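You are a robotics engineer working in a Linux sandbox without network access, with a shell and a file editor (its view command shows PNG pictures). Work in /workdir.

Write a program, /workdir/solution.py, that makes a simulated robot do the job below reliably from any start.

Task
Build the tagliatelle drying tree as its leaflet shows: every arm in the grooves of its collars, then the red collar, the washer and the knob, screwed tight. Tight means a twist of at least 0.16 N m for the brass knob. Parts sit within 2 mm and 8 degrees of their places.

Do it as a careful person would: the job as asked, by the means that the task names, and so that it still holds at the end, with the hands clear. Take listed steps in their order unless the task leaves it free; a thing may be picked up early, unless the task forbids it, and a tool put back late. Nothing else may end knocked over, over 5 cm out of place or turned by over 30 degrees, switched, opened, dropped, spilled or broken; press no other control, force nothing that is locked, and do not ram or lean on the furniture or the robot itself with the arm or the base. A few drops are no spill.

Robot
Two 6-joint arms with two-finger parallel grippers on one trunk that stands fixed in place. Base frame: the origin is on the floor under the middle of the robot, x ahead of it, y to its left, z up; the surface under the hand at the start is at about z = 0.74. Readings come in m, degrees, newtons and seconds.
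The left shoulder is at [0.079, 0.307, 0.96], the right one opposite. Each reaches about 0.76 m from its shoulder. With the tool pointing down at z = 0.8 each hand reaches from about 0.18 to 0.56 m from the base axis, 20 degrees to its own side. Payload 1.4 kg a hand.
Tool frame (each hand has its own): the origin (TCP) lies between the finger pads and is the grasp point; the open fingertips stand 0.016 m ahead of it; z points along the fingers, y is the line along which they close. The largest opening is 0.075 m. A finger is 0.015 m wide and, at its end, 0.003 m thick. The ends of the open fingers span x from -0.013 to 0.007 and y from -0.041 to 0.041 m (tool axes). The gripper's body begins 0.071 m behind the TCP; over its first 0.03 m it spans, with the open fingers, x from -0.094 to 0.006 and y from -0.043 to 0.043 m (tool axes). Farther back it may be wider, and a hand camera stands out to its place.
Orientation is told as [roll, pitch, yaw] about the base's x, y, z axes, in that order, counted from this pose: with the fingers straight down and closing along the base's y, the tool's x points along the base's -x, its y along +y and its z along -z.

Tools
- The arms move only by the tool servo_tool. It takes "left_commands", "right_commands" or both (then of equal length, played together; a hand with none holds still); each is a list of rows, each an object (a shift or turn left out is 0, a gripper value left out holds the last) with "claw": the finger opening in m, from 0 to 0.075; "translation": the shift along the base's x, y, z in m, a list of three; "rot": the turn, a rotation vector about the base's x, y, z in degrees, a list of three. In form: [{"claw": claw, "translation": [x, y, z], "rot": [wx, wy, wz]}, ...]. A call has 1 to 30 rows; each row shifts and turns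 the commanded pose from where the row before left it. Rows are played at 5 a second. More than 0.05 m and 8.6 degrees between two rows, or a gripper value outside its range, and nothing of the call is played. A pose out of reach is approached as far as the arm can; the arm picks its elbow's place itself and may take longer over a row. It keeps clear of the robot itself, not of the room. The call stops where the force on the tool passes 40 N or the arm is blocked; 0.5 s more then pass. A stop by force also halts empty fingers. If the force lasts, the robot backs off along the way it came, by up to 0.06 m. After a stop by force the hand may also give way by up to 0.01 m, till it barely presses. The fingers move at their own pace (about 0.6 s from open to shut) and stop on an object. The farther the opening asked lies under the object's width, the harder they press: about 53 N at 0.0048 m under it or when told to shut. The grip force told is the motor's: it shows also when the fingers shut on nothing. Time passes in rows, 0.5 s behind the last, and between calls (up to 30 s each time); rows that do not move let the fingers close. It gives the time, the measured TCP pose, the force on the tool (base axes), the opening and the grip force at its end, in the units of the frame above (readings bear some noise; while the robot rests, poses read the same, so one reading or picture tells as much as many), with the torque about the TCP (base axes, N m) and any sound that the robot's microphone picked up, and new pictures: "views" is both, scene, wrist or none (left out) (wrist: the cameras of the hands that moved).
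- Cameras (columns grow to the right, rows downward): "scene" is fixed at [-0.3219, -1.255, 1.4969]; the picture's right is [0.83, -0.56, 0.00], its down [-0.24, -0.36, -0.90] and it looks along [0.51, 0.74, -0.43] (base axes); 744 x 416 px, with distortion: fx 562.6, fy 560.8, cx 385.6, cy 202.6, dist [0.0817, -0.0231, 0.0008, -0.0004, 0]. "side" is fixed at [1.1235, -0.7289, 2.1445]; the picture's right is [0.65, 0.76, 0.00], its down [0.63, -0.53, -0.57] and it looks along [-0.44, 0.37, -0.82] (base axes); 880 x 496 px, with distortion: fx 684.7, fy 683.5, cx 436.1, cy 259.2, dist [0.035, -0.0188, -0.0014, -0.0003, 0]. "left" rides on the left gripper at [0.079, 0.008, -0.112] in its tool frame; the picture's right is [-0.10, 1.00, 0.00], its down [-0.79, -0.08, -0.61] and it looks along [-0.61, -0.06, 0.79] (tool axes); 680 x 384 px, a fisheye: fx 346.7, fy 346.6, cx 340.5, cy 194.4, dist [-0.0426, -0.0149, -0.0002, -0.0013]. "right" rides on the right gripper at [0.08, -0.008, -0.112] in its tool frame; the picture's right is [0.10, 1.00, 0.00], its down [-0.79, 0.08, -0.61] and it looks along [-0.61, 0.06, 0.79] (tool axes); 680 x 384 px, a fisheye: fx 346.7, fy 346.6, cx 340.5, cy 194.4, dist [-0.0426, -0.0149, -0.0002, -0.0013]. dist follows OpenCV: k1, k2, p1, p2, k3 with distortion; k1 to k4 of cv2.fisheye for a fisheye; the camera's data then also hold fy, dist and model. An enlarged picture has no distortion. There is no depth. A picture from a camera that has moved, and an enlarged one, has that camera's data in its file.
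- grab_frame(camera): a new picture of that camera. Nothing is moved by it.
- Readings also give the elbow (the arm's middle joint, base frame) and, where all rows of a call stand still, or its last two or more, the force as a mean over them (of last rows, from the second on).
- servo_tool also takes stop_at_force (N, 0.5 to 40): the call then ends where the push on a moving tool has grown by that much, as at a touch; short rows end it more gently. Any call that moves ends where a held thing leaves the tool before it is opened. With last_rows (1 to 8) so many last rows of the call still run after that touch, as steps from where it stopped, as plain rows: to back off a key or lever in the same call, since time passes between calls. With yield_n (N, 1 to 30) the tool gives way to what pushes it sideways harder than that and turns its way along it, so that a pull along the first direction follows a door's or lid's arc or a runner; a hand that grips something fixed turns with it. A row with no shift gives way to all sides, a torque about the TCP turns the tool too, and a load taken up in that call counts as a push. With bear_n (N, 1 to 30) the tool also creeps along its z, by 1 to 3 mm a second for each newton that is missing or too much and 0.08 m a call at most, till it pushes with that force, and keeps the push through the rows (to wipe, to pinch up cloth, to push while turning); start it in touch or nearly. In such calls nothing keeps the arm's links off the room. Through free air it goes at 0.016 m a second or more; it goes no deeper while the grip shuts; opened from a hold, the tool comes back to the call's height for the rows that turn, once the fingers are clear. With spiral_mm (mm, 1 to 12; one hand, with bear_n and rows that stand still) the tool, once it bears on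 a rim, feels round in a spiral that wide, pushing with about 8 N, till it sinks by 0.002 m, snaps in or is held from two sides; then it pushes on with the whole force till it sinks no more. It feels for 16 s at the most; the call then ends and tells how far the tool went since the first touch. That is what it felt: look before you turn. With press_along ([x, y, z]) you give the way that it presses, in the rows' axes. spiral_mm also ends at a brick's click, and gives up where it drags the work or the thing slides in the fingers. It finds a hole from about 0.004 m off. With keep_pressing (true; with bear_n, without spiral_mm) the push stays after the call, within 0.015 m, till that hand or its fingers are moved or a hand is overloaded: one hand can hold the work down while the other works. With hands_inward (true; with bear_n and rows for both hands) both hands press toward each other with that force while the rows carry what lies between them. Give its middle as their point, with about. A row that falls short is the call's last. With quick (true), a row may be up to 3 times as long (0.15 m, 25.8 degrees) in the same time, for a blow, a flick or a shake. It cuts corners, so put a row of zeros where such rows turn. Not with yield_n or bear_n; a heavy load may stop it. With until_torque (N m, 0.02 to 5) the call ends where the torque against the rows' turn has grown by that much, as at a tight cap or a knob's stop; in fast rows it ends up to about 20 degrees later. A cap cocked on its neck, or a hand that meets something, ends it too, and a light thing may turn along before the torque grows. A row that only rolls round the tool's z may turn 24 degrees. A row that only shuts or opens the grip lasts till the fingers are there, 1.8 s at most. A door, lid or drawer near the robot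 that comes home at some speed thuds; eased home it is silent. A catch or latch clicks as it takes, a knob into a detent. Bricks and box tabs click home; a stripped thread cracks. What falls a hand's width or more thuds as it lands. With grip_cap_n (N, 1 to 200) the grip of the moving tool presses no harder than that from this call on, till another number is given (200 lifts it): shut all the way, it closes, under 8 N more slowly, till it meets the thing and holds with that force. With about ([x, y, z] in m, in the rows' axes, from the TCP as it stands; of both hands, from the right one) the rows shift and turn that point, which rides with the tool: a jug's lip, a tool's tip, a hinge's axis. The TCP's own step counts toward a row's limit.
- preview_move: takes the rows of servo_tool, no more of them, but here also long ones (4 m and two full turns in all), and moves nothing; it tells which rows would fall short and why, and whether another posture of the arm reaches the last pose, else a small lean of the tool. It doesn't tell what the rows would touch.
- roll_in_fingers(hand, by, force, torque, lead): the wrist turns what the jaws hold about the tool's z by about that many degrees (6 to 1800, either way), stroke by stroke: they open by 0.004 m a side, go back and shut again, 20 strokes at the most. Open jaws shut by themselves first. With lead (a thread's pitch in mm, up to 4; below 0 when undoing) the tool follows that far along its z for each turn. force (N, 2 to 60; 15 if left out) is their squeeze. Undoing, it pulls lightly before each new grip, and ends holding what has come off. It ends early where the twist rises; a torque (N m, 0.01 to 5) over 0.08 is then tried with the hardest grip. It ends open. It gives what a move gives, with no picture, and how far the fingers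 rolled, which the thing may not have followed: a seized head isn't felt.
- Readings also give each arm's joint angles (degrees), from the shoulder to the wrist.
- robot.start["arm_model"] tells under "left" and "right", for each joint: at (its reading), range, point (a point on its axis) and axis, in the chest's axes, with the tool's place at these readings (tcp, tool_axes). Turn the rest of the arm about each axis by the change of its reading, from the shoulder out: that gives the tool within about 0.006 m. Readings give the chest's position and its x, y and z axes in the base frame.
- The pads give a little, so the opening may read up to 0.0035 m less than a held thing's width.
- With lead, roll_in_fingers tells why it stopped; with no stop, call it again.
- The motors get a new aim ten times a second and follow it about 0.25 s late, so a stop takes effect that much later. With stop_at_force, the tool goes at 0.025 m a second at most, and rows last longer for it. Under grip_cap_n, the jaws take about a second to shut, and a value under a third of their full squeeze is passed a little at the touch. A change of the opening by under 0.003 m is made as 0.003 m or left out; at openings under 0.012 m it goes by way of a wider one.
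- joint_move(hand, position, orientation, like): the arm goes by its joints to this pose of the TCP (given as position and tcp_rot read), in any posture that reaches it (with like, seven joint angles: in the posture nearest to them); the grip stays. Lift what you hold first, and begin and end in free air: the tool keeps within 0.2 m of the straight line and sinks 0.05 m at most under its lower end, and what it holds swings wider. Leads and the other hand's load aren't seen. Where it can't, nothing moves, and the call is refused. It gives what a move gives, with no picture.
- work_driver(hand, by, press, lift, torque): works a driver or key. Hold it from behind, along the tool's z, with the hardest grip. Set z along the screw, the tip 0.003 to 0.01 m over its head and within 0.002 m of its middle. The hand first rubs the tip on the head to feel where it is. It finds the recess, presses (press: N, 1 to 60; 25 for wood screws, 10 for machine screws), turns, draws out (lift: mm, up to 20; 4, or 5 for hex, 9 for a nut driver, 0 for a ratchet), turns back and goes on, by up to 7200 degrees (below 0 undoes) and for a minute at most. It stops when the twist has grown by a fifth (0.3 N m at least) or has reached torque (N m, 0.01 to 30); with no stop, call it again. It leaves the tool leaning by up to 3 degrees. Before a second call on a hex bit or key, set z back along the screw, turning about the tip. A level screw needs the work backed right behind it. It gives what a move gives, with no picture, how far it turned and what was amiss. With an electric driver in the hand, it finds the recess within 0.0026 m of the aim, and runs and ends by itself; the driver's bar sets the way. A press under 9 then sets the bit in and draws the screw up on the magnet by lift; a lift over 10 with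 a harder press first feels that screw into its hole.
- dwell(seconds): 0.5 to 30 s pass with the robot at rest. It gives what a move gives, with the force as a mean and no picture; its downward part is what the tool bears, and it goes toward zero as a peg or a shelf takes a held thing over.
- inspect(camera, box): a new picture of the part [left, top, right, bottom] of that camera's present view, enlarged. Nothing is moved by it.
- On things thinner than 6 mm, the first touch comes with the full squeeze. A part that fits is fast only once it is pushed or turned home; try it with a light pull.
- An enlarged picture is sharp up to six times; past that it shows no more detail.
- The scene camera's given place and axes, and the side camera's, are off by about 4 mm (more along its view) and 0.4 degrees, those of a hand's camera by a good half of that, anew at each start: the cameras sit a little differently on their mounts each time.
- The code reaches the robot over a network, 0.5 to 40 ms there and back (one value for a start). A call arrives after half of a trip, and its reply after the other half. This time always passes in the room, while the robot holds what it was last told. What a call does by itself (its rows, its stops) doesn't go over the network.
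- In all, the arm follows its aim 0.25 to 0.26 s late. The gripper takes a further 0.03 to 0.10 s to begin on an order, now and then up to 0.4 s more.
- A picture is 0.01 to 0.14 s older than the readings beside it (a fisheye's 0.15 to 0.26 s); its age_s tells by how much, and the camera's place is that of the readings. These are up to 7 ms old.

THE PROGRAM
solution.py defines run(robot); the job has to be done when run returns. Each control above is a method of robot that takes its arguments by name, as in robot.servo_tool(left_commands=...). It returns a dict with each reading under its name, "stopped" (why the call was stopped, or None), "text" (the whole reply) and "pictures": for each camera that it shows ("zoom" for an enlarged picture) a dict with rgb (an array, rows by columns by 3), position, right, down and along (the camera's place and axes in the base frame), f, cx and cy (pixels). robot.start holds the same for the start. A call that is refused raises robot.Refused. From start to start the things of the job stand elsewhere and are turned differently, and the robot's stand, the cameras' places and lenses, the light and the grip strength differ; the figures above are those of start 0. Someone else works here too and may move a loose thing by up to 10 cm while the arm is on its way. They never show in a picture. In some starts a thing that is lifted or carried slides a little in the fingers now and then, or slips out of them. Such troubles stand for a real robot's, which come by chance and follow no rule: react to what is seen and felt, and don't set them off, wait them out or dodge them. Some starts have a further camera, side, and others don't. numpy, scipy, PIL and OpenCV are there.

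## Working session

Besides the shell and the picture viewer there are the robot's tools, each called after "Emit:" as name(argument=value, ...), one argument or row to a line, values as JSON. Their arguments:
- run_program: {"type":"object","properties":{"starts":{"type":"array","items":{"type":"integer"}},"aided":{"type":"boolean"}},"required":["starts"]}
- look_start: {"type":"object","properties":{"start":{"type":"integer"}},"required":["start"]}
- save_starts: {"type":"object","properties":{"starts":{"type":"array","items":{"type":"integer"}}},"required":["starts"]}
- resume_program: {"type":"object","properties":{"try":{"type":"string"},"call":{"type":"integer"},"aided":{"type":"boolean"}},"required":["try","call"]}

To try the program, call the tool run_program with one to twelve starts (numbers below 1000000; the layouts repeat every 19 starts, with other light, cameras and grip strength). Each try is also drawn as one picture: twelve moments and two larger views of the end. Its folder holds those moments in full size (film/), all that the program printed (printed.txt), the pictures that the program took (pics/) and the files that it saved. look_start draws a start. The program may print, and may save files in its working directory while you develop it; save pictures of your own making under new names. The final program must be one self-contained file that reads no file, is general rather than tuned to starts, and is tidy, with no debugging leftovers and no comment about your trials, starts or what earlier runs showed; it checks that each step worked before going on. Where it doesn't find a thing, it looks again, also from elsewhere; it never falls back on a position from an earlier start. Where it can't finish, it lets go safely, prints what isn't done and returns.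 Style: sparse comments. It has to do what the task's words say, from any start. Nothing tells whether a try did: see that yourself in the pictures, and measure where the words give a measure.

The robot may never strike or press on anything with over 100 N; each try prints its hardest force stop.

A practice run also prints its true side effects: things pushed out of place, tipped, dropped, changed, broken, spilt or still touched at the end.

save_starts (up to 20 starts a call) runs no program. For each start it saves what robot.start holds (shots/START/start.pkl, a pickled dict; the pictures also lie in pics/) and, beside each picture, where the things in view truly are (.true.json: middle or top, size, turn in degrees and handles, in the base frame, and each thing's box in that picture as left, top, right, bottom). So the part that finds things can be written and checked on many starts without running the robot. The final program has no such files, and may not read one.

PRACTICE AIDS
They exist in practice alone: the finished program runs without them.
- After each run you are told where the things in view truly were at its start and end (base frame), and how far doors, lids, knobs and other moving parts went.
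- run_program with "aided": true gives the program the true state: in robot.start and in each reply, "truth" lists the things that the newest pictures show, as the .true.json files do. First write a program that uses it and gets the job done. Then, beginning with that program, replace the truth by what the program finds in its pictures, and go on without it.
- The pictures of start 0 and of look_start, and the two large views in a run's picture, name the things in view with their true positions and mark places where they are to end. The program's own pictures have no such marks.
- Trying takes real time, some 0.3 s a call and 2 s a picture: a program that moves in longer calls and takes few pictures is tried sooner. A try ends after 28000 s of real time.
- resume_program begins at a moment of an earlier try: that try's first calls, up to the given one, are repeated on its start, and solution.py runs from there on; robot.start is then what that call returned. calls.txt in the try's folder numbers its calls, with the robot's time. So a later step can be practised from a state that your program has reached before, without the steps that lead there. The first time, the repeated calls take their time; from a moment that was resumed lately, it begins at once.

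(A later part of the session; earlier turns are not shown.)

```bash
cd /workdir; cat src/40_find.py w/dev.py w/xc.py w/x2.py w/mk.sh w/lib.py w/mont.py
```

```text
# ---------------------------------------------------------------- finding

def ramp(x, low, high):
    return np.clip((x - low) / (high - low), 0, 1).astype(np.float32)


def ring(radius, z, start=0.0, end=2 * np.pi, count=12):
    return np.c_[circle(radius, start, end, count), np.full(count, z)]


def table_grid(step):
    x, y = np.meshgrid(np.arange(0.2, 0.85, step), np.arange(-0.7, 0.7, step), indexing="ij")
    return np.dstack([x, y, np.full_like(x, TABLE)])


def coverage(view, image, grid, offsets):
    """For each grid point, the picture's mean value at the offsets from it."""
    total = np.zeros(grid.shape[:2], np.float32)
    for offset in offsets:
        at = view.pixels(grid + offset)
        total += view.sample(image, at) * view.inside(at)
    return total / len(offsets)


def spot_foot(view):
    """The best place for a white disc that carries a wooden post, and its score."""
    light, red, yellow = view.colours()
    white = ramp(light, 0.0, 0.25) * ramp(np.hypot(red, yellow), 0.25, 0.12)
    wood = ramp(red, 0.03, 0.12) * ramp(yellow, 0.12, 0.25)
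    grid = table_grid(5 * MM)
    top = np.vstack([ring(r * MM, 23 * MM) for r in (45, 60, 75)])
    post = np.outer(np.linspace(25, 110, 8), UP * MM)
    score = (coverage(view, white, grid, top) * coverage(view, wood, grid, post)
             * (1 - coverage(view, white, grid, ring(105 * MM, 0, np.pi / 2, 1.5 * np.pi))))
    best = np.unravel_index(score.argmax(), score.shape)
    return grid[best], score[best]


def jitter(view, place, shift=0.3, angle=0.06):
    """Covariance of a seen pose that comes from the unsteadiness of the camera's own pose."""
    L = lever(place - view.eye)
    return L @ spread(shift, angle, angle) @ L.T


def softened(info, cov):
    return info @ np.linalg.inv(np.eye(6) + cov @ info)


class Calibration:
    """Estimates an arm's errors together with the foot's place from sightings of the foot."""

    def __init__(self, hand, place):
        self.hand, self.sightings = hand, []
        self.middle = hand.chain.solve(pose(hand.shoulder * [0, 0.5, 0] + [0.42, 0, 0.88], tool_axes(0, 25 * DEG)))
        self.prior = np.r_[ERROR_MEAN, place[:2]]
        self.state = self.prior.copy()
        self.weight = np.diag(np.r_[ERROR_SPREAD, 0.1, 0.1] ** -2.0)
        self.cov = np.linalg.inv(self.weight)

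    @property
    def foot(self):
        return pose([*self.state[-2:], TABLE])

    def expected(self, view, state):
        camera = self.hand.camera(self.hand.chain.true(view.joints, state), state[:-2])
        return view.camera @ inverse(camera) @ pose([*state[-2:], TABLE])

    def slopes(self, function):
        T = function(self.state)
        return T, np.transpose([gap(function(self.state + 1e-5 * e), T) / 1e-5 for e in np.eye(len(self.state))])

    def predict(self, view):
        T, J = self.slopes(lambda state: self.expected(view, state))
        cov = 2 * J @ self.cov @ J.T + jitter(view, T[:3, 3], 1.5, 0.25)
        cov[5], cov[:, 5], cov[5, 5] = 0, 0, 1e-8
        return T, cov

    def add(self, view, seen):
        far = length(seen.T[:3, 3] - view.eye) * 400 / view.focal
        ray = np.r_[unit(seen.T[:3, 3] - view.eye), 0, 0, 0]
        noise = jitter(view, seen.T[:3, 3]) + spread(0.2, 0.08, 1000) + np.outer(ray, ray) * (0.015 * far ** 2) ** 2
        self.sightings.append((view, seen.T, softened(seen.info, noise)))
        self.solve()
        while self.misfit().max() > 40 and len(self.sightings) > 2:
            del self.sightings[self.misfit().argmax()]
            self.solve()

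    def solve(self):
        chain = self.hand.chain
        terms = [(lambda state, view=view: self.expected(view, state), T, info) for view, T, info in self.sightings]
        terms.append((lambda state: chain.true(self.middle, state), chain.nominal(self.middle),
                      np.diag([(5 * MM) ** -2] * 3 + [0] * 3)))
        for _ in range(3):
            H, g = self.weight.copy(), self.weight @ (self.prior - self.state)
            for function, T, info in terms:
                guess, J = self.slopes(function)
                H += J.T @ info @ J
                g += J.T @ info @ gap(T, guess)
            self.cov = np.linalg.inv(H)
            self.state += self.cov @ g
        chain.error = self.state[:-2].copy()

    def misfit(self):
        misses = [(gap(T, self.expected(view, self.state)), info) for view, T, info in self.sightings]
        return np.array([miss @ info @ miss for miss, info in misses])


def find_foot(view):
    """The foot in a picture whose camera may be some degrees off, or None."""
    place, score = spot_foot(view)
    if score < 0.3:
        return None
    ray = np.r_[place + UP * 0.03 - view.eye, 0, 0, 0]
    seen = fit_widely(view, PLAIN_FOOT, pose(place), spread(5, 3.5, 0.01) + np.outer(ray, ray) * 0.07 ** 2)
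    return seen if seen.support > 0.5 else None
import pickle,time,os,traceback
np.set_printoptions(precision=2,suppress=True,linewidth=200)
class Spy:
    def __init__(s,robot): s.r=robot;s.start=robot.start;s.Refused=robot.Refused;s.n=0;s.last=robot.start;s.truth=robot.start.get('truth');s.log=[]
    def __getattr__(s,name):
        f=getattr(s.r,name)
        def g(**k):
            r=f(**k);s.n+=1
            if 'left_position' in r: s.last=r
            if r.get('truth'): s.truth=r['truth']
            s.log.append((s.n,name,k,{a:b for a,b in r.items() if a not in('pictures',)}))
            if r.get('stopped'): print('  [stop',s.n,r['stopped'],']')
            for line in r['text'].split('\n'):
                if 'sound' in line or 'hear' in line or 'micro' in line: print('  [',s.n,line,']')
            return r
        return g
def draw(view,items,crop=None,size=680,others=()):
    im=view.rgb[:,:,::-1].copy(); pts=[]
    for shape,T in items: pts.append(view.contour(shape,T,others,500)[0])
    for p,col in zip(pts,[(255,255,0),(0,255,255),(255,0,255),(0,255,0)]*9):
        for x in p: cv2.circle(im,(int(x[0]*16),int(x[1]*16)),11,col,-1,cv2.LINE_AA,4)
    return im
SPY=[None]
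def snap(name,view,items,others=()):
    os.makedirs('dbg',exist_ok=True);cv2.imwrite(f'dbg/{SPY[0].n:04d}_{name}.jpg',draw(view,items,others=others))
def say(*a): print(SPY[0].n,f"{SPY[0].last['time_s']:.0f}s",*a)
def mmdeg(g): return np.r_[g[:3]*1e3,np.degrees(g[3:])].round(2)
def truth(name=None):
    return [(t['name'].split()[0],t['centre'],t['foot_top_z'][0],t['yaw'],t['tilt']) for t in SPY[0].truth or [] if name is None or name in t['name']]
def fit_fingers(hand,view):
    blockers,view.blockers=view.blockers,[]
    shape,T=blockers[0]
    f=fit(view,shape,T,spread(3,.25,.25));view.blockers=blockers
    return f
def calibrate(hand):
    s=1 if hand.side=='left' else -1
    hand.move(pose([.3,s*.17,1.0],tool_axes(-s*25*DEG,15*DEG)),rest=3)
    view=hand.look()
    f=fit_fingers(hand,view);say('fingers',f.support,mmdeg(gap(inverse(hand.tool)@f.T,np.eye(4))),view.focal)
    hand.mount=inverse(f.T)@view.camera
    view.camera=hand.camera(hand.tool)
    f=find_foot(view);cal=Calibration(hand,f.T[:3,3])
    snap('cal',view,[(PLAIN_FOOT,f.T)]);cal.add(view,f);say(f.support,cal.foot[:3,3]*1e3)
    for az,d,z,lean,off in[(0,.15,.93,20,0),(35,.11,.9,35,10),(-35,.11,.9,35,-10),(0,.18,.85,25,0),(-30,.07,.98,35,0),(0,.05,1.03,40,0),(30,.07,.98,35,0),(0,.08,.9,50,0)]:
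        c=cal.foot[:3,3];h=hand.radial(c)+az*DEG
        for more in np.arange(0,.2,.02):
            T=pose(c-flat(h)*(d+more)+UP*(z-TABLE),tool_axes(h+off*DEG,lean*DEG))
            if hand.chain.solve(shifted(T,flat(h)*.01)) is not None: break
        hand.move(T,rest=3)
        view=hand.look()
        guess,cov=cal.predict(view)
        f=fit_widely(view,PLAIN_FOOT,guess,cov)
        if f.support<.55: say('weak',f.support);f=find_foot(view)
        if f is None: continue
        snap('cal',view,[(PLAIN_FOOT,f.T)]);cal.add(view,f)
        say(f'sup {f.support:.2f}',mmdeg(gap(f.T,guess)),cal.foot[:2,3]*1e3)
    e=cal.state;say('misfit',cal.misfit(),'\n',e[:3]*1e3,np.degrees(e[3:17]),e[17:20]*1e3,np.degrees(e[20:23]),'\nlag',np.degrees(hand.lag).ravel())
    return cal
def box(T,r,z0,z1): return np.vstack([T[:3,3]+ring(r,z0),T[:3,3]+ring(r,z1)])
def grip_pose(kind,place,heading,lean):
    return pose(apply(upright(place,heading),kind.grip),tool_axes(heading,lean))
def run(robot):
    robot=SPY[0]=Spy(robot)
    try:
        R,L=Hand(robot,'right'),Hand(robot,'left')
        L.move(pose([.3,.4,.98],tool_axes(0,20*DEG)))
        cal=calibrate(R);c=cal.foot[:3,3];h=R.radial(c)
        T=pose(c+UP*.038-flat(h)*.009,tool_axes(h,56*DEG))
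        R.move(shifted(T,-flat(h)*.03+UP*.03),claw=.075,rest=3)
        v=R.look();f=fit(v,PLAIN_FOOT,pose(c),spread(1.5,.1,.01,1));snap('head',v,[(PLAIN_FOOT,f.T)]);say(f.support,f.T[:3,3]*1e3,truth('foot'))
        T=shifted(T,f.T[:3,3]-c)
        R.move(shifted(T,UP*.01),T,speed=.04,rest=2);say(mmdeg(gap(R.tool,T)),R.force);R.settle(T,1*MM,1*DEG);say(mmdeg(gap(R.tool,T)),R.force)
        R.fingers(0,40);say('grip',R.opening,robot.last['right_grasp_force'],mmdeg(gap(R.tool,T)),R.force)
        T0=T;d=np.array([-.105,0,0]);h2=h+5*DEG
        T1=pose(T0[:3,3]+d,tool_axes(h2,56*DEG));g=gap(T1,T0)
        for k in range(2):
            R.follow(R.path([nudged(T0,g*(k+j/10)/2) for j in range(1,11)]),rest=2,free=False);say('drag',mmdeg(gap(R.tool,nudged(T0,g*(k+1)/2))),R.force,R.opening)
            v=R.look();snap('drag',v,[]);say(truth('foot'))
        R.way*=0;R.follow([R.joints],rest=1,free=False);say(mmdeg(gap(R.tool,T1)),R.force)
        R.fingers(.075);say(mmdeg(gap(R.tool,T1)),R.force);R.move(shifted(R.tool,UP*.02),shifted(R.tool,-flat(h2)*.08+UP*.08),speed=.08,rest=2);v=R.look();snap('after',v,[]);say(truth('foot'))
    finally: pickle.dump(robot.log,open('log.pkl','wb'))
#!/bin/bash
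cd /workdir; : > solution.py
for f in src/[0-8]*.py w/dev.py "$@"; do cat $f >> solution.py; printf '\n\n' >> solution.py; done
python3 -m py_compile solution.py
import sys,glob,pickle,time; sys.path.insert(0,'/workdir/w')
from mont import mont
def use(*names):
    g=sys._getframe(1).f_globals
    for f in sorted(glob.glob('/workdir/src/*.py')):
        if not names or f.split('/')[-1][:2] in names: exec(compile(open(f).read(),f,'exec'),g)
import numpy as np, cv2
np.set_printoptions(precision=4,suppress=True,linewidth=200)
def draw(view,items,crop=None,size=500,img=None,others=()):
    im=(view.rgb[:,:,::-1] if img is None else img).copy(); pts=[]
    for shape,T in items:
        pts.append(view.contour(shape,T,others,600)[0])
    allp=np.vstack(pts); o=np.zeros(2); s=size/im.shape[0]
    if crop and len(allp):
        c=(allp.max(0)+allp.min(0))/2;h=(allp.max(0)-allp.min(0)).max()/2*1.15+5;o=c-h;s=size/2/h
    im=cv2.warpAffine(im,np.array([[s,0,-o[0]*s],[0,s,-o[1]*s]]),(size,size),flags=cv2.INTER_CUBIC)
    for p,col in zip(pts,[(255,255,0),(0,255,255),(255,0,255),(0,255,0)]*9):
        for x in (p-o)*s: cv2.circle(im,(int(x[0]*16),int(x[1]*16)),10,col,-1,cv2.LINE_AA,4)
    return im
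import sys,cv2,numpy as np
def mont(files,out,cols=2,scale=1.0,labels=None):
    ims=[]
    for i,f in enumerate(files):
        im=cv2.imread(f) if isinstance(f,str) else f.copy()
        if im is None: im=np.zeros((100,100,3),np.uint8)
        im=cv2.resize(im,None,fx=scale,fy=scale,interpolation=cv2.INTER_AREA if scale<1 else cv2.INTER_CUBIC)
        lab=labels[i] if labels else (f[-32:] if isinstance(f,str) else str(i))
        cv2.putText(im,lab,(4,14),0,0.45,(0,0,0),3);cv2.putText(im,lab,(4,14),0,0.45,(0,255,255),1)
        ims.append(im)
    h=max(i.shape[0] for i in ims);w=max(i.shape[1] for i in ims)
    rows=(len(ims)+cols-1)//cols
    M=np.zeros((rows*h,cols*w,3),np.uint8)
    for k,im in enumerate(ims):
        M[k//cols*h:k//cols*h+im.shape[0],k%cols*w:k%cols*w+im.shape[1]]=im
    cv2.imwrite(out,M)
if __name__=='__main__':
    mont(sys.argv[4:],sys.argv[1],int(sys.argv[2]),float(sys.argv[3]))
```

View /workdir/start0/pics/000_scene.png

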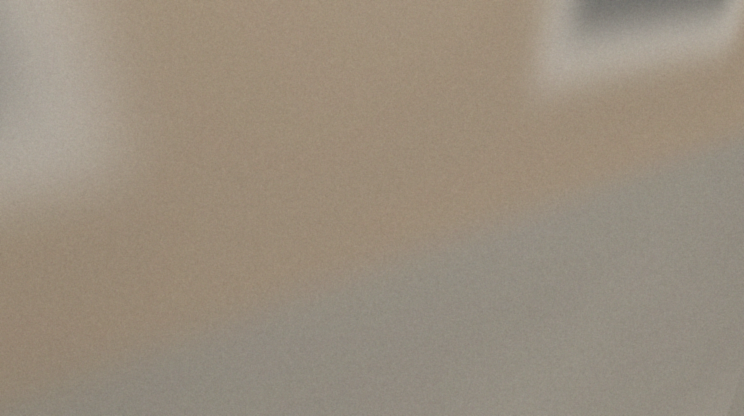

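View /workdir/start0/pics/000_side.png

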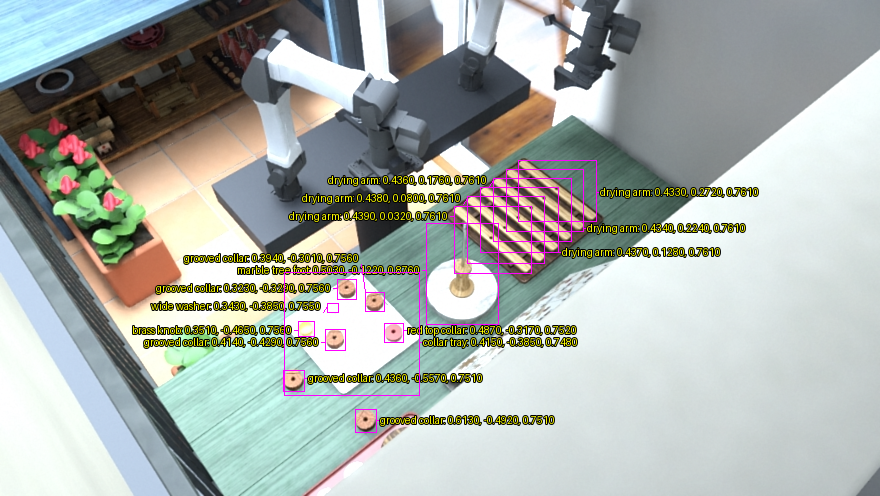

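```bash
cd /workdir; cat w/tr.py; python3 w/tr.py | head -80; ls runs/009_start5 runs/009_start5/dbg; cat runs/009_start5/printed.txt | head -60
```

```text
import json,glob,pickle
for s in range(19):
    T={}
    for f in glob.glob(f'shots/{s}/pics/*.true.json'):
        for t in json.load(open(f))['things']:
            T[(t['name'],tuple(t['centre']))]=t
    d=pickle.load(open(f'shots/{s}/start.pkl','rb'))
    print('start',s,'L',d['left_position'],'R',d['right_position'],'chest',d['chest position'][2], {c:(p['rgb'].shape[:2],p['f']) for c,p in d['pictures'].items() if c in('left','right')})
    arms=[t for (n,c),t in sorted(T.items()) if n=='drying arm']
    print('   arms',len(arms),[(t['centre'],t['yaw']) for t in (arms[0],arms[-1])],arms[0]['size'])
    print('   ','; '.join(f"{n.split()[0]+n.split()[-1][0]} {c[0]:.3f} {c[1]:.3f} {t['foot_top_z'][0]:.3f} {t['yaw']:.0f}"+(f" T{t['tilt']}" if t['tilt'] else '') for (n,c),t in sorted(T.items()) if n!='drying arm'))
start 0 L [0.2933, 0.4115, 0.9697] R [0.279, -0.1838, 1.0167] chest 0.9601 {'right': ((384, 680), 346.7), 'left': ((384, 680), 346.7)}
   arms 6 [([0.433, 0.272, 0.761], 1.0), ([0.439, 0.032, 0.761], 1.0)] [0.26, 0.024, 0.008]
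    brassk 0.351 -0.465 0.745 100; collart 0.415 -0.385 0.740 -90; groovedc 0.323 -0.329 0.745 -106; groovedc 0.394 -0.301 0.745 -133; groovedc 0.414 -0.429 0.745 -145; groovedc 0.436 -0.557 0.740 37; groovedc 0.613 -0.492 0.740 -81; marblef 0.503 -0.122 0.740 166; redc 0.487 -0.317 0.745 -70; widew 0.343 -0.385 0.754 -90
start 1 L [0.2838, 0.436, 0.9708] R [0.2406, -0.488, 0.9704] chest 0.9599 {'right': ((384, 680), 346.7), 'left': ((384, 680), 346.7)}
   arms 6 [([0.537, 0.307, 0.761], 1.0), ([0.541, 0.116, 0.761], 1.0)] [0.26, 0.024, 0.008]
    brassk 0.487 -0.501 0.740 -52; collart 0.510 -0.329 0.740 -90; groovedc 0.440 -0.255 0.745 93; groovedc 0.494 -0.393 0.745 7; groovedc 0.510 -0.329 0.745 -15; groovedc 0.596 -0.333 0.745 49; groovedc 0.670 -0.453 0.740 15; marblef 0.473 -0.089 0.740 173; redc 0.535 -0.246 0.745 21; widew 0.438 -0.330 0.754 -90
start 2 L [0.2677, 0.4588, 0.9693] R [0.2603, -0.469, 0.9699] chest 0.9599 {'right': ((384, 680), 346.7), 'left': ((384, 680), 346.7)}
   arms 6 [([0.575, 0.122, 0.761], -1.0), ([0.579, 0.362, 0.761], -1.0)] [0.26, 0.024, 0.008]
    brassk 0.433 -0.362 0.738 173 T14; collart 0.565 -0.285 0.740 -90; groovedc 0.511 -0.202 0.745 70; groovedc 0.540 -0.477 0.740 14; groovedc 0.565 -0.353 0.745 -60; groovedc 0.565 -0.285 0.745 -15; groovedc 0.746 -0.387 0.740 -8; marblef 0.596 -0.029 0.740 -75; redc 0.637 -0.217 0.745 -70; widew 0.493 -0.285 0.754 -90
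start 3 L [0.2919, 0.4144, 0.9991] R [0.2242, -0.5063, 0.9717] chest 0.9598 {'right': ((384, 680), 346.7), 'left': ((384, 680), 346.7)}
   arms 6 [([0.475, 0.019, 0.761], 0.0), ([0.477, 0.259, 0.761], 0.0)] [0.26, 0.024, 0.008]
    brassk 0.372 -0.426 0.745 -95; collart 0.450 -0.371 0.740 -95; groovedc 0.394 -0.311 0.745 -94; groovedc 0.443 -0.439 0.745 -65; groovedc 0.450 -0.371 0.745 -20; groovedc 0.542 -0.540 0.740 100; groovedc 0.613 -0.419 0.740 158; marblef 0.567 -0.120 0.740 91; redc 0.528 -0.310 0.745 -75; widew 0.378 -0.364 0.754 -95
start 4 L [0.2568, 0.468, 0.9705] R [0.2674, -0.4588, 1.0076] chest 0.96 {'right': ((384, 680), 346.7), 'left': ((384, 680), 346.7)}
   arms 6 [([0.552, 0.421, 0.761], 1.0), ([0.558, 0.182, 0.761], 1.0)] [0.26, 0.024, 0.008]
    brassk 0.407 -0.326 0.745 93; collart 0.501 -0.265 0.740 -85; groovedc 0.501 -0.265 0.745 -10; groovedc 0.507 -0.333 0.745 -55; groovedc 0.572 -0.209 0.745 179; groovedc 0.690 -0.358 0.740 -165; groovedc 0.692 -0.230 0.740 116; marblef 0.512 -0.004 0.740 -178; redc 0.416 -0.211 0.745 129; widew 0.429 -0.272 0.754 -85
start 5 L [0.2547, 0.4782, 0.9699] R [0.2696, -0.4508, 0.969] chest 0.9598 {'right': ((384, 680), 346.7), 'left': ((384, 680), 346.7)}
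   arms 6 [([0.533, 0.423, 0.761], 1.0), ([0.537, 0.183, 0.761], 1.0)] [0.26, 0.024, 0.008]
    brassk 0.423 -0.279 0.745 170; collart 0.515 -0.235 0.740 -90; groovedc 0.432 -0.185 0.745 -176; groovedc 0.515 -0.235 0.745 -15; groovedc 0.515 -0.167 0.745 -110; groovedc 0.682 -0.315 0.740 -136; groovedc 0.687 -0.223 0.740 -176; marblef 0.586 0.010 0.740 -64; redc 0.587 -0.167 0.745 -70; widew 0.443 -0.235 0.754 -90
start 6 L [0.2405, 0.4865, 0.9698] R [0.2777, -0.4359, 1.0038] chest 0.96 {'right': ((384, 680), 346.7), 'left': ((384, 680), 346.7)}
   arms 6 [([0.546, 0.461, 0.761], 3.0), ([0.559, 0.222, 0.761], 3.0)] [0.26, 0.024, 0.008]
    brassk 0.439 -0.265 0.745 -89; dryingt 0.552 0.342 0.740 -87; groovedc 0.452 -0.132 0.745 113; groovedc 0.510 -0.202 0.745 -14; groovedc 0.511 -0.270 0.745 -59; groovedc 0.683 -0.176 0.740 85; groovedc 0.710 -0.264 0.740 12; marblef 0.607 0.057 0.740 -101; redc 0.581 -0.172 0.745 137; widew 0.438 -0.203 0.754 -89
start 7 L [0.2803, 0.4357, 0.9714] R [0.292, -0.1592, 1.0269] chest 0.96 {'right': ((384, 680), 346.7), 'left': ((384, 680), 346.7)}
   arms 6 [([0.44, 0.08, 0.761], 0.0), ([0.44, 0.32, 0.761], 0.0)] [0.26, 0.024, 0.008]
    brassk 0.309 -0.244 0.745 126; collart 0.402 -0.314 0.740 -85; groovedc 0.329 -0.386 0.745 132; groovedc 0.396 -0.246 0.745 -105; groovedc 0.408 -0.382 0.745 -55; groovedc 0.419 -0.489 0.740 134; groovedc 0.584 -0.439 0.740 -112; marblef 0.505 -0.078 0.740 -95; redc 0.468 -0.240 0.745 -65; widew 0.330 -0.321 0.754 -85
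start 8 L [0.2645, 0.4539, 0.9722] R [0.2564, -0.4658, 0.9718] chest 0.96 {'right': ((384, 680), 346.7), 'left': ((384, 680), 346.7)}
   arms 6 [([0.484, 0.327, 0.761], 1.0), ([0.487, 0.135, 0.761], 1.0)] [0.26, 0.024, 0.008]
    brassk 0.393 -0.347 0.745 -90; collart 0.465 -0.285 0.740 -90; groovedc 0.412 -0.207 0.745 -97; groovedc 0.465 -0.353 0.745 -60; groovedc 0.465 -0.285 0.745 -15; groovedc 0.628 -0.444 0.740 -74; groovedc 0.656 -0.273 0.740 -84; marblef 0.469 -0.033 0.740 -112; redc 0.537 -0.217 0.745 -70; widew 0.393 -0.285 0.754 -90
start 9 L [0.2809, 0.4366, 0.9697] R [0.2423, -0.4878, 1.0074] chest 0.9601 {'right': ((384, 680), 346.7), 'left': ((384, 680), 346.7)}
   arms 6 [([0.54, 0.08, 0.761], 0.0), ([0.54, 0.32, 0.761], 0.0)] [0.26, 0.024, 0.008]
    brassk 0.413 -0.273 0.745 25; collart 0.514 -0.331 0.740 -90; groovedc 0.514 -0.331 0.745 -15; groovedc 0.514 -0.263 0.745 -110; groovedc 0.515 -0.399 0.745 -60; groovedc 0.690 -0.343 0.740 91; groovedc 0.696 -0.479 0.740 -143; marblef 0.494 -0.072 0.740 15; redc 0.603 -0.298 0.745 151; widew 0.442 -0.332 0.754 -90
start 10 L [0.267, 0.4603, 0.9702] R [0.2588, -0.4659, 0.9705] chest 0.96 {'right': ((384, 680), 346.7), 'left': ((384, 680), 346.7)}
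   arms 6 [([0.464, 0.133, 0.761], -1.0), ([0.469, 0.373, 0.761], -1.0)] [0.26, 0.024, 0.008]
    brassk 0.388 -0.234 0.745 97; collart 0.457 -0.295 0.740 -92; groovedc 0.454 -0.363 0.745 -62; groovedc 0.457 -0.295 0.745 -17; groovedc 0.459 -0.228 0.745 -112; groovedc 0.526 -0.366 0.745 -42; groovedc 0.618 -0.327 0.740 -9; marblef 0.480 -0.012 0.740 -96; redc 0.535 -0.214 0.745 45; widew 0.385 -0.293 0.754 -92
start 11 L [0.2699, 0.4585, 1.0117] R [0.2549, -0.4683, 0.9698] chest 0.9599 {'right': ((384, 680), 346.7), 'left': ((384, 680), 346.7)}
   arms 6 [([0.551, 0.276, 0.761], 0.0), ([0.552, 0.228, 0.761], 0.0)] [0.26, 0.024, 0.008]
    brassk 0.418 -0.372 0.745 151; collart 0.501 -0.280 0.740 -90; groovedc 0.408 -0.201 0.745 136; groovedc 0.501 -0.348 0.745 -60; groovedc 0.501 -0.280 0.745 -15; groovedc 0.544 -0.435 0.740 -166; groovedc 0.677 -0.397 0.740 38; marblef 0.601 -0.052 0.740 -81; redc 0.573 -0.212 0.745 -70; widew 0.429 -0.280 0.754 -90
start 12 L [0.2807, 0.4344, 0.9709] R [0.2401, -0.487, 1.0152] chest 0.9601 {'right': ((384, 680), 346.7), 'left': ((384, 680), 346.7)}
   arms 6 [([0.54, 0.08, 0.761], 0.0), ([0.54, 0.32, 0.761], 0.0)] [0.26, 0.024, 0.008]
    brassk 0.413 -0.400 0.745 -90; collart 0.515 -0.335 0.740 -90; groovedc 0.429 -0.276 0.745 -8; groovedc 0.510 -0.415 0.745 138; groovedc 0.515 -0.267 0.745 -110; groovedc 0.631 -0.471 0.740 55; groovedc 0.699 -0.413 0.740 -98; marblef 0.489 -0.090 0.740 -152; redc 0.587 -0.267 0.745 -70; widew 0.443 -0.335 0.754 -90
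start 13 L [0.2661, 0.4592, 0.9682] R [0.2584, -0.4655, 1.0133] chest 0.9601 {'right': ((384, 680), 346.7), 'left': ((384, 680), 346.7)}
   arms 6 [([0.537, 0.369, 0.761], 2.0), ([0.544, 0.129, 0.761], 2.0)] [0.26, 0.024, 0.008]
    brassk 0.383 -0.272 0.737 -23 T15; dryingt 0.540 0.249 0.740 -88; groovedc 0.423 -0.202 0.745 -35; groovedc 0.500 -0.223 0.745 -58; groovedc 0.504 -0.327 0.745 -113; groovedc 0.692 -0.384 0.740 103; groovedc 0.704 -0.286 0.740 -16; marblef 0.550 -0.030 0.740 -87; redc 0.609 -0.205 0.745 40; widew 0.443 -0.285 0.754 -90
start 14 L [0.246, 0.4794, 0.9699] R [0.2748, -0.4439, 0.9706] chest 0.96 {'right': ((384, 680), 346.7), 'left': ((384, 680), 346.7)}
   arms 6 [([0.49, 0.18, 0.761], 0.0), ([0.49, 0.42, 0.761], 0.0)] [0.26, 0.024, 0.008]
    brassk 0.333 -0.231 0.738 97 T14; collart 0.465 -0.235 0.740 -90; groovedc 0.412 -0.310 0.745 77; groovedc 0.449 -0.152 0.745 149; groovedc 0.465 -0.235 0.745 -15; groovedc 0.531 -0.386 0.740 -46; groovedc 0.620 -0.273 0.740 114; marblef 0.515 0.040 0.740 -95; redc 0.556 -0.164 0.745 -130; widew 0.393 -0.235 0.754 -90
start 15 L [0.3231, 0.225, 0.9735] R [0.2821, -0.4265, 0.97] chest 0.9601 {'right': ((384, 680), 346.7), 'left': ((384, 680), 346.7)}
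   arms 6 [([0.464, 0.229, 0.761], 0.0), ([0.464, 0.469, 0.761], 0.0)] [0.26, 0.024, 0.008]
    brassk 0.342 -0.252 0.745 76; dryingt 0.464 0.349 0.740 -90; groovedc 0.444 -0.276 0.745 -62; groovedc 0.447 -0.208 0.745 -17; groovedc 0.449 -0.140 0.745 -112; groovedc 0.531 -0.211 0.745 166; groovedc 0.659 -0.209 0.740 108; marblef 0.556 0.082 0.740 -177; redc 0.521 -0.143 0.745 -72; widew 0.375 -0.205 0.754 -92
start 16 L [0.2641, 0.4566, 0.9711] R [0.2594, -0.4666, 1.0052] chest 0.9601 {'right': ((384, 680), 346.7), 'left': ((384, 680), 346.7)}
   arms 6 [([0.54, 0.13, 0.761], 0.0), ([0.54, 0.37, 0.761], 0.0)] [0.26, 0.024, 0.008]
    brassk 0.427 -0.334 0.745 -163; collart 0.515 -0.285 0.740 -90; groovedc 0.451 -0.200 0.745 157; groovedc 0.506 -0.337 0.745 -139; groovedc 0.523 -0.249 0.745 -85; groovedc 0.579 -0.432 0.740 157; groovedc 0.597 -0.336 0.745 -165; marblef 0.509 -0.025 0.740 109; redc 0.587 -0.217 0.745 -70; widew 0.443 -0.285 0.754 -90
start 17 L [0.2909, 0.1634, 1.0129] R [0.3061, -0.1275, 0.9736] chest 0.96 {'right': ((384, 680), 346.7), 'left': ((384, 680), 346.7)}
   arms 6 [([0.426, 0.182, 0.761], -6.0), ([0.449, 0.421, 0.761], -6.0)] [0.26, 0.024, 0.008]
    brassk 0.343 -0.297 0.745 -90; collart 0.415 -0.235 0.740 -90; groovedc 0.415 -0.303 0.745 -60; groovedc 0.415 -0.235 0.745 -15; groovedc 0.415 -0.167 0.745 -110; groovedc 0.467 -0.407 0.740 115; groovedc 0.502 -0.319 0.745 9; marblef 0.480 0.004 0.740 76; redc 0.487 -0.167 0.745 -70; widew 0.343 -0.235 0.754 -90
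start 18 L [0.2665, 0.4545, 0.9714] R [0.2562, -0.4692, 0.9968] chest 0.9599 {'right': ((384, 680), 346.7), 'left': ((384, 680), 346.7)}
   arms 6 [([0.527, 0.134, 0.761], -1.0), ([0.531, 0.374, 0.761], -1.0)] [0.26, 0.024, 0.008]
    brassk 0.409 -0.367 0.745 158; dryingt 0.529 0.254 0.740 -91; groovedc 0.502 -0.367 0.745 -132; groovedc 0.515 -0.285 0.745 -15; groovedc 0.515 -0.217 0.745 -110; groovedc 0.584 -0.438 0.740 -105; groovedc 0.703 -0.325 0.740 -179; marblef 0.547 -0.046 0.740 26; redc 0.587 -0.217 0.745 -70; widew 0.443 -0.285 0.754 -90
runs/009_start5:
calls.txt
dbg
film
film.png
log.pkl
pics
printed.txt
solution.py

runs/009_start5/dbg:
0003_cal.jpg
0005_cal.jpg
0007_cal.jpg
0009_cal.jpg
0011_cal.jpg
0013_cal.jpg
0015_cal.jpg
0017_cal.jpg
0019_cal.jpg
0022_cal.jpg
0024_cal.jpg
0026_cal.jpg
0028_cal.jpg
0030_cal.jpg
0032_cal.jpg
0034_cal.jpg
0036_cal.jpg
0038_cal.jpg
3 4s fingers 0.5752190501721572 [ 4.33 -2.25 -3.49  0.2  -0.22  0.  ] 335.2
3 4s spot [650.  80. 740.] 0.772152
3 4s 0.8267409014304139 [573.87  11.76 740.  ]
5 7s f608 sup 0.79 [-1.26 -4.61 -1.74 -0.33  0.01  0.  ] [570.26   5.8 ] joint miss [ 0.15  0.73 -0.77  0.15 -0.25  0.09] fing 0.56 [ 0.14 -0.   -0.47]
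7 10s f505 sup 0.73 [ 0.23 -1.59 -3.06 -0.25 -0.16 -0.  ] [566.46   6.6 ] joint miss [-0.13  0.32  0.02  0.23 -0.21 -0.16] fing 0.56 [-0.1  -0.26  0.09]
9 14s f507 sup 0.85 [-1.12  2.91 -1.04  0.38 -0.41  0.  ] [564.57   6.34] joint miss [-0.18  0.03  0.19 -0.29  0.15 -0.11] fing 0.58 [-0.19 -0.12  0.52]
11 17s f755 sup 0.77 [ 0.26 -0.87  0.98  0.09 -0.46 -0.  ] [564.93   6.41] joint miss [ 0.03 -0.45 -0.   -0.38  0.27  0.28] fing 0.62 [0.24 0.27 0.76]
13 20s f704 sup 0.87 [ 1.    0.79  0.81 -0.03 -0.42 -0.  ] [564.82   6.69] joint miss [-0.06 -0.93  1.12 -0.37 -0.13 -0.15] fing 0.81 [0.47 0.16 0.64]
15 22s f1061 sup 0.82 [ 1.46 -0.35  1.75  0.1  -0.1   0.  ] [564.22   6.37] joint miss [ 0.05  0.36 -1.06  1.03  0.03 -0.04] fing 0.87 [0.24 0.17 0.5 ]
17 25s f742 sup 0.83 [ 0.78  0.99  1.23  0.42 -0.16  0.  ] [564.38   6.12] joint miss [-0.02  0.47  0.35  0.02 -0.13 -0.03] fing 0.81 [-0.    0.43  0.67]
19 28s f517 sup 0.78 [ 0.15  1.06  0.02  0.12 -0.34 -0.  ] [564.31   6.38] joint miss [ 0.14 -0.48 -0.09 -0.12  0.13  0.1 ] fing 0.58 [0.99 0.86 0.14]
19 28s misfit [ 2.06 11.74  5.21  4.15  3.94  4.04  6.7   6.31  5.89] 
 [  1.93   1.66 -13.12] [-0.31 -0.83 -0.01 -0.64 -0.13  6.09  1.3   0.02  0.    0.06  0.03  0.63  0.28  0.  ] [-0.87  0.15  0.36] [ 0.05 -0.03 -0.03] 
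lag [-0.3  -1.34 -0.73 -0.77 -0.73 -0.51  0.38  1.    0.7   0.71  0.69  0.53]
22 34s fingers 0.4799785169960181 [ 0.8  -3.09  3.01  0.04  0.08  0.18] 333.8
22 34s spot [540.  30. 740.] 0.7417741
22 34s 0.6821593385322444 [594.12  19.71 740.  ]
24 36s f600 sup 0.72 [ 0.48  0.38  4.35 -0.13  0.06 -0.  ] [598.5   20.07] joint miss [-0.13 -0.22  0.81 -0.49 -0.21 -0.11] fing 0.47 [ 0.22  0.12 -0.24]
26 39s f504 sup 0.77 [-1.49 -2.08  0.78  0.1   0.2  -0.  ] [597.17  17.02] joint miss [ 0.05  0.84 -0.97  0.26  0.15  0.25] fing 0.49 [ 0.16  0.15 -0.23]
28 44s f508 sup 0.72 [ 0.45  0.48  1.66 -0.36  0.25 -0.  ] [598.48  17.95] joint miss [ 0.2  -0.44  0.66 -0.5  -0.02  0.24] fing 0.47 [-0.05 -0.71 -0.16]
30 46s f750 sup 0.70 [-0.99 -0.29  1.31 -0.04 -0.05 -0.  ] [598.55  17.8 ] joint miss [ 0.16 -0.17 -0.39  0.26  0.12  0.39] fing 0.5 [ 0.54 -0.58 -0.23]
32 49s f778 sup 0.73 [-1.98  1.62 -0.85  0.04  0.16 -0.  ] [598.52  17.82] joint miss [ 0.05  1.09 -0.21  0.89  0.09 -0.12] fing 0.72 [-0.12 -0.29  0.52]
34 52s f1040 sup 0.76 [ 1.75 -1.9  -0.26 -0.01 -0.15  0.  ] [598.16  18.17] joint miss [ 0.08 -0.16 -0.72  0.46  0.07  0.17] fing 0.75 [ 0.18 -0.22  0.51]
36 54s f721 sup 0.80 [-1.65  0.09  0.37  0.12 -0.04  0.  ] [597.99  18.03] joint miss [-0.04 -0.08  0.11 -0.54  0.01 -0.04] fing 0.75 [ 0.13 -0.09  0.6 ]
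38 57s f533 sup 0.70 [ 1.39  0.08 -0.33 -0.15 -0.25 -0.  ] [598.24  18.03] joint miss [-0.05 -0.71  0.81 -0.75  0.09  0.05] fing 0.49 [ 1.07 -0.69  0.11]
38 57s misfit [2.87 2.43 1.99 4.67 4.77 7.43 5.02 5.59 4.78] 
 [-1.31  0.27  2.22] [ 0.56  0.01  0.01 -0.49  0.08 -3.4   2.34 -0.15  0.    0.04  0.02  0.48  0.36  0.  ] [-1.04 -0.17  0.61] [0.05 0.06 0.03] 
lag [-0.31 -1.53 -1.08 -1.1  -0.58 -0.56  0.29  1.5   0.96  0.73  0.6   0.71]
```

```bash
cd /workdir; sed -i 's/hand.move(pose(\[.3,s\*.17,1.0\],tool_axes(-s\*25\*DEG,15\*DEG)),rest=3)/hand.move(pose([.3,s*.17,1.0],tool_axes(-s*30*DEG,27*DEG)),rest=3)/' w/xc.py; grep -n "hand.move(pose" w/xc.py; w/mk.sh w/xc.py w/x2.py; ls runs/005_start17/pics | head -80; python3 w/mont.py w/m1.png 3 0.6 runs/009_start5/dbg/00{03,05,07,09,11,13,15,17,19}_cal.jpg
```

```text
8:    hand.move(pose([.3,s*.17,1.0],tool_axes(-s*30*DEG,27*DEG)),rest=3)
000_left.json
000_left.png
000_right.json
000_right.png
000_scene.json
000_scene.png
000_side.json
000_side.png
004_zoom.json
004_zoom.png
006_zoom.json
006_zoom.png
009_zoom.json
009_zoom.png
011_zoom.json
011_zoom.png
013_zoom.json
013_zoom.png
016_zoom.json
016_zoom.png
019_zoom.json
019_zoom.png
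021_zoom.json
021_zoom.png
023_zoom.json
023_zoom.png
026_zoom.json
026_zoom.png
028_zoom.json
028_zoom.png
030_zoom.json
030_zoom.png
033_zoom.json
033_zoom.png
036_zoom.json
036_zoom.png
038_zoom.json
038_zoom.png
041_zoom.json
041_zoom.png
043_zoom.json
043_zoom.png
046_zoom.json
046_zoom.png
048_zoom.json
048_zoom.png
050_zoom.json
050_zoom.png
053_zoom.json
053_zoom.png
055_zoom.json
055_zoom.png
058_zoom.json
058_zoom.png
060_zoom.json
060_zoom.png
063_zoom.json
063_zoom.png
065_zoom.json
065_zoom.png
068_zoom.json
068_zoom.png
070_zoom.json
070_zoom.png
072_zoom.json
072_zoom.png
075_zoom.json
075_zoom.png
081_zoom.json
081_zoom.png
083_zoom.json
083_zoom.png
085_zoom.json
085_zoom.png
088_zoom.json
088_zoom.png
090_zoom.json
090_zoom.png
093_zoom.json
093_zoom.png
```

View /workdir/w/m1.png

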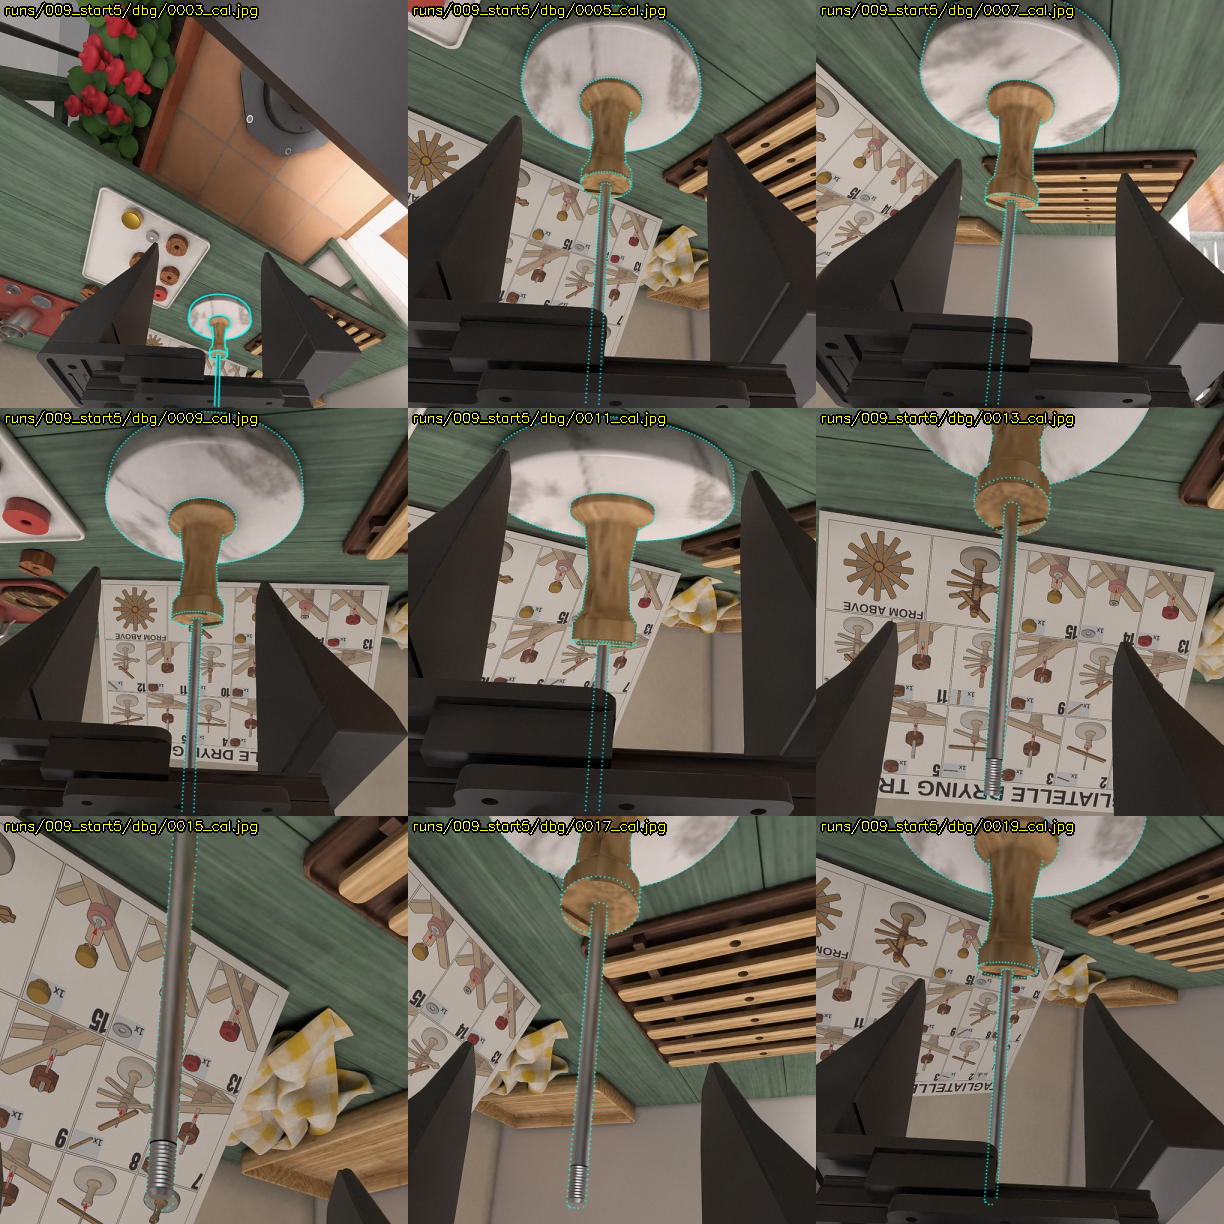

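Emit:
run_program(
  starts=[5],
  aided=true,
)

```text
start 5: the program ran to its end; ended at 45 s after 31 calls; force stops 0; side effects: none; picture: runs/012_start5/film.png
truly, at the start (base frame, m): marble tree foot middle [0.586, 0.01, 0.876], turned -64.0 degrees; drying arm middle [0.533, 0.423, 0.761], turned 1.0 degrees; drying arm middle [0.534, 0.375, 0.761], turned 1.0 degrees; drying arm middle [0.535, 0.327, 0.761], turned 1.0 degrees; drying arm middle [0.535, 0.279, 0.761], turned 1.0 degrees; drying arm middle [0.536, 0.231, 0.761], turned 1.0 degrees; drying arm middle [0.537, 0.183, 0.761], turned 1.0 degrees; grooved collar middle [0.687, -0.223, 0.751], turned -176.0 degrees; grooved collar middle [0.682, -0.315, 0.751], turned -136.0 degrees; grooved collar middle [0.515, -0.167, 0.756], turned -110.0 degrees; grooved collar middle [0.515, -0.235, 0.756], turned -15.0 degrees; grooved collar middle [0.432, -0.185, 0.756], turned -176.0 degrees; red top collar middle [0.587, -0.167, 0.752], turned -70.0 degrees; wide washer middle [0.443, -0.235, 0.755], turned -90.0 degrees; brass knob middle [0.423, -0.279, 0.756], turned 170.0 degrees; collar tray middle [0.515, -0.235, 0.748], turned -90.0 degrees
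truly, at the end (base frame, m): marble tree foot middle [0.544, -0.004, 0.877], turned -71.0 degrees; drying arm middle [0.533, 0.423, 0.761], turned 1.0 degrees; drying arm middle [0.534, 0.375, 0.761], turned 1.0 degrees; drying arm middle [0.535, 0.327, 0.761], turned 1.0 degrees; drying arm middle [0.535, 0.279, 0.761], turned 1.0 degrees; drying arm middle [0.536, 0.231, 0.761], turned 1.0 degrees; drying arm middle [0.537, 0.183, 0.761], turned 1.0 degrees; grooved collar middle [0.687, -0.223, 0.751], turned -176.0 degrees; grooved collar middle [0.682, -0.315, 0.751], turned -136.0 degrees; grooved collar middle [0.515, -0.167, 0.756], turned -110.0 degrees; grooved collar middle [0.515, -0.235, 0.756], turned -15.0 degrees; grooved collar middle [0.432, -0.185, 0.756], turned -176.0 degrees; red top collar middle [0.587, -0.167, 0.752], turned -70.0 degrees; wide washer middle [0.443, -0.235, 0.755], turned -90.0 degrees; brass knob middle [0.423, -0.279, 0.756], turned 170.0 degrees; collar tray middle [0.515, -0.235, 0.748], turned -90.0 degrees
3 4s fingers 0.8708829880935729 [ 4.61 -2.19 -4.09  0.2   0.08  0.  ] 428.6
3 4s 0.8998785174208136 [584.95  24.1  740.  ]
5 7s sup 0.90 [-2.57 -2.6   2.9   0.06  0.24 -0.  ] [583.92  21.35]
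7 10s sup 0.86 [ 2.55 -2.29 -1.05  0.23 -0.57 -0.  ] [584.59  19.84]
9 14s sup 0.90 [-0.04 -0.74  0.96 -0.04 -0.54  0.  ] [584.18  19.49]
11 17s sup 0.96 [-0.04 -1.19  1.94  0.05 -0.2  -0.  ] [584.48  19.29]
13 20s sup 0.89 [-0.19  0.2   0.41 -0.08 -0.2  -0.  ] [584.44  19.45]
15 22s sup 0.83 [ 1.13 -1.35  1.12  0.15 -0.21 -0.  ] [584.14  19.32]
17 25s sup 0.87 [ 1.07  0.12  0.57  0.22 -0.01  0.  ] [584.06  19.41]
19 28s sup 0.87 [-0.39  0.7   1.49 -0.05 -0.2   0.  ] [583.76  19.75]
19 28s misfit [1.82 7.55 2.18 1.08 4.8  2.82 3.14 4.55 6.44] 
 [19.65 12.74 -5.65] [-0.93 -0.03  0.07 -0.61  0.21  5.61  1.32  0.16  0.    0.04 -0.01  0.5   0.4   0.  ] [-0.57  0.27  0.47] [-0.03 -0.01 -0.08] 
lag [-0.34 -1.33 -0.8  -0.97 -0.79 -0.5   0.39  1.27  0.79  0.79  0.75  0.57]
21 30s 0.8938699994120038 [582.55  19.77 738.99] [('marble', [0.586, 0.01, 0.876], 0.74, -64.0, 0)]
22 32s [-0.09 -0.21  0.86  0.24 -0.17  0.11] [-6.1 -3.1  4.6]
22 32s [-0.09 -0.21  0.86  0.24 -0.17  0.11] [-6.1 -3.1  4.6]
23 34s grip 0.0595 33.9 [ 0.38 -0.64  0.86  0.08 -0.34 -0.04] [-5.7 -4.1  2.9]
24 37s drag [ 15.58 -11.41   1.08   0.58  -2.13  -3.42] [13.2  4.1 -8.9] 0.0588
25 37s [('marble', [0.556, -0.001, 0.877], 0.74, -70.0, 0)]
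  [stop 26 stopped in row 7 (right hand): the held thing left the tool; the commanded pose is now the measured one ]
26 40s drag [ 32.34 -22.69   4.51  -2.25  -2.2   -5.58] [-1.3  0.1  0.5] 0.0
27 40s [('marble', [0.544, -0.004, 0.877], 0.74, -71.0, 0)]
28 41s [ 32.29 -22.49   4.9   -2.29  -2.29  -5.67] [-1.5 -1.3  0. ]
29 42s [ 32.26 -22.37   4.9   -2.24  -2.26  -5.68] [-1.5 -0.4  0.4]
31 45s [('marble', [0.544, -0.004, 0.877], 0.74, -71.0, 0)]
```

```bash
cd /workdir; ls runs/012_start5/dbg; python3 w/mont.py w/m1.png 2 0.7 runs/012_start5/dbg/00{21,25,27,31}_*.jpg
```

```text
0003_cal.jpg
0005_cal.jpg
0007_cal.jpg
0009_cal.jpg
0011_cal.jpg
0013_cal.jpg
0015_cal.jpg
0017_cal.jpg
0019_cal.jpg
0021_head.jpg
0025_drag.jpg
0027_drag.jpg
0031_after.jpg
```

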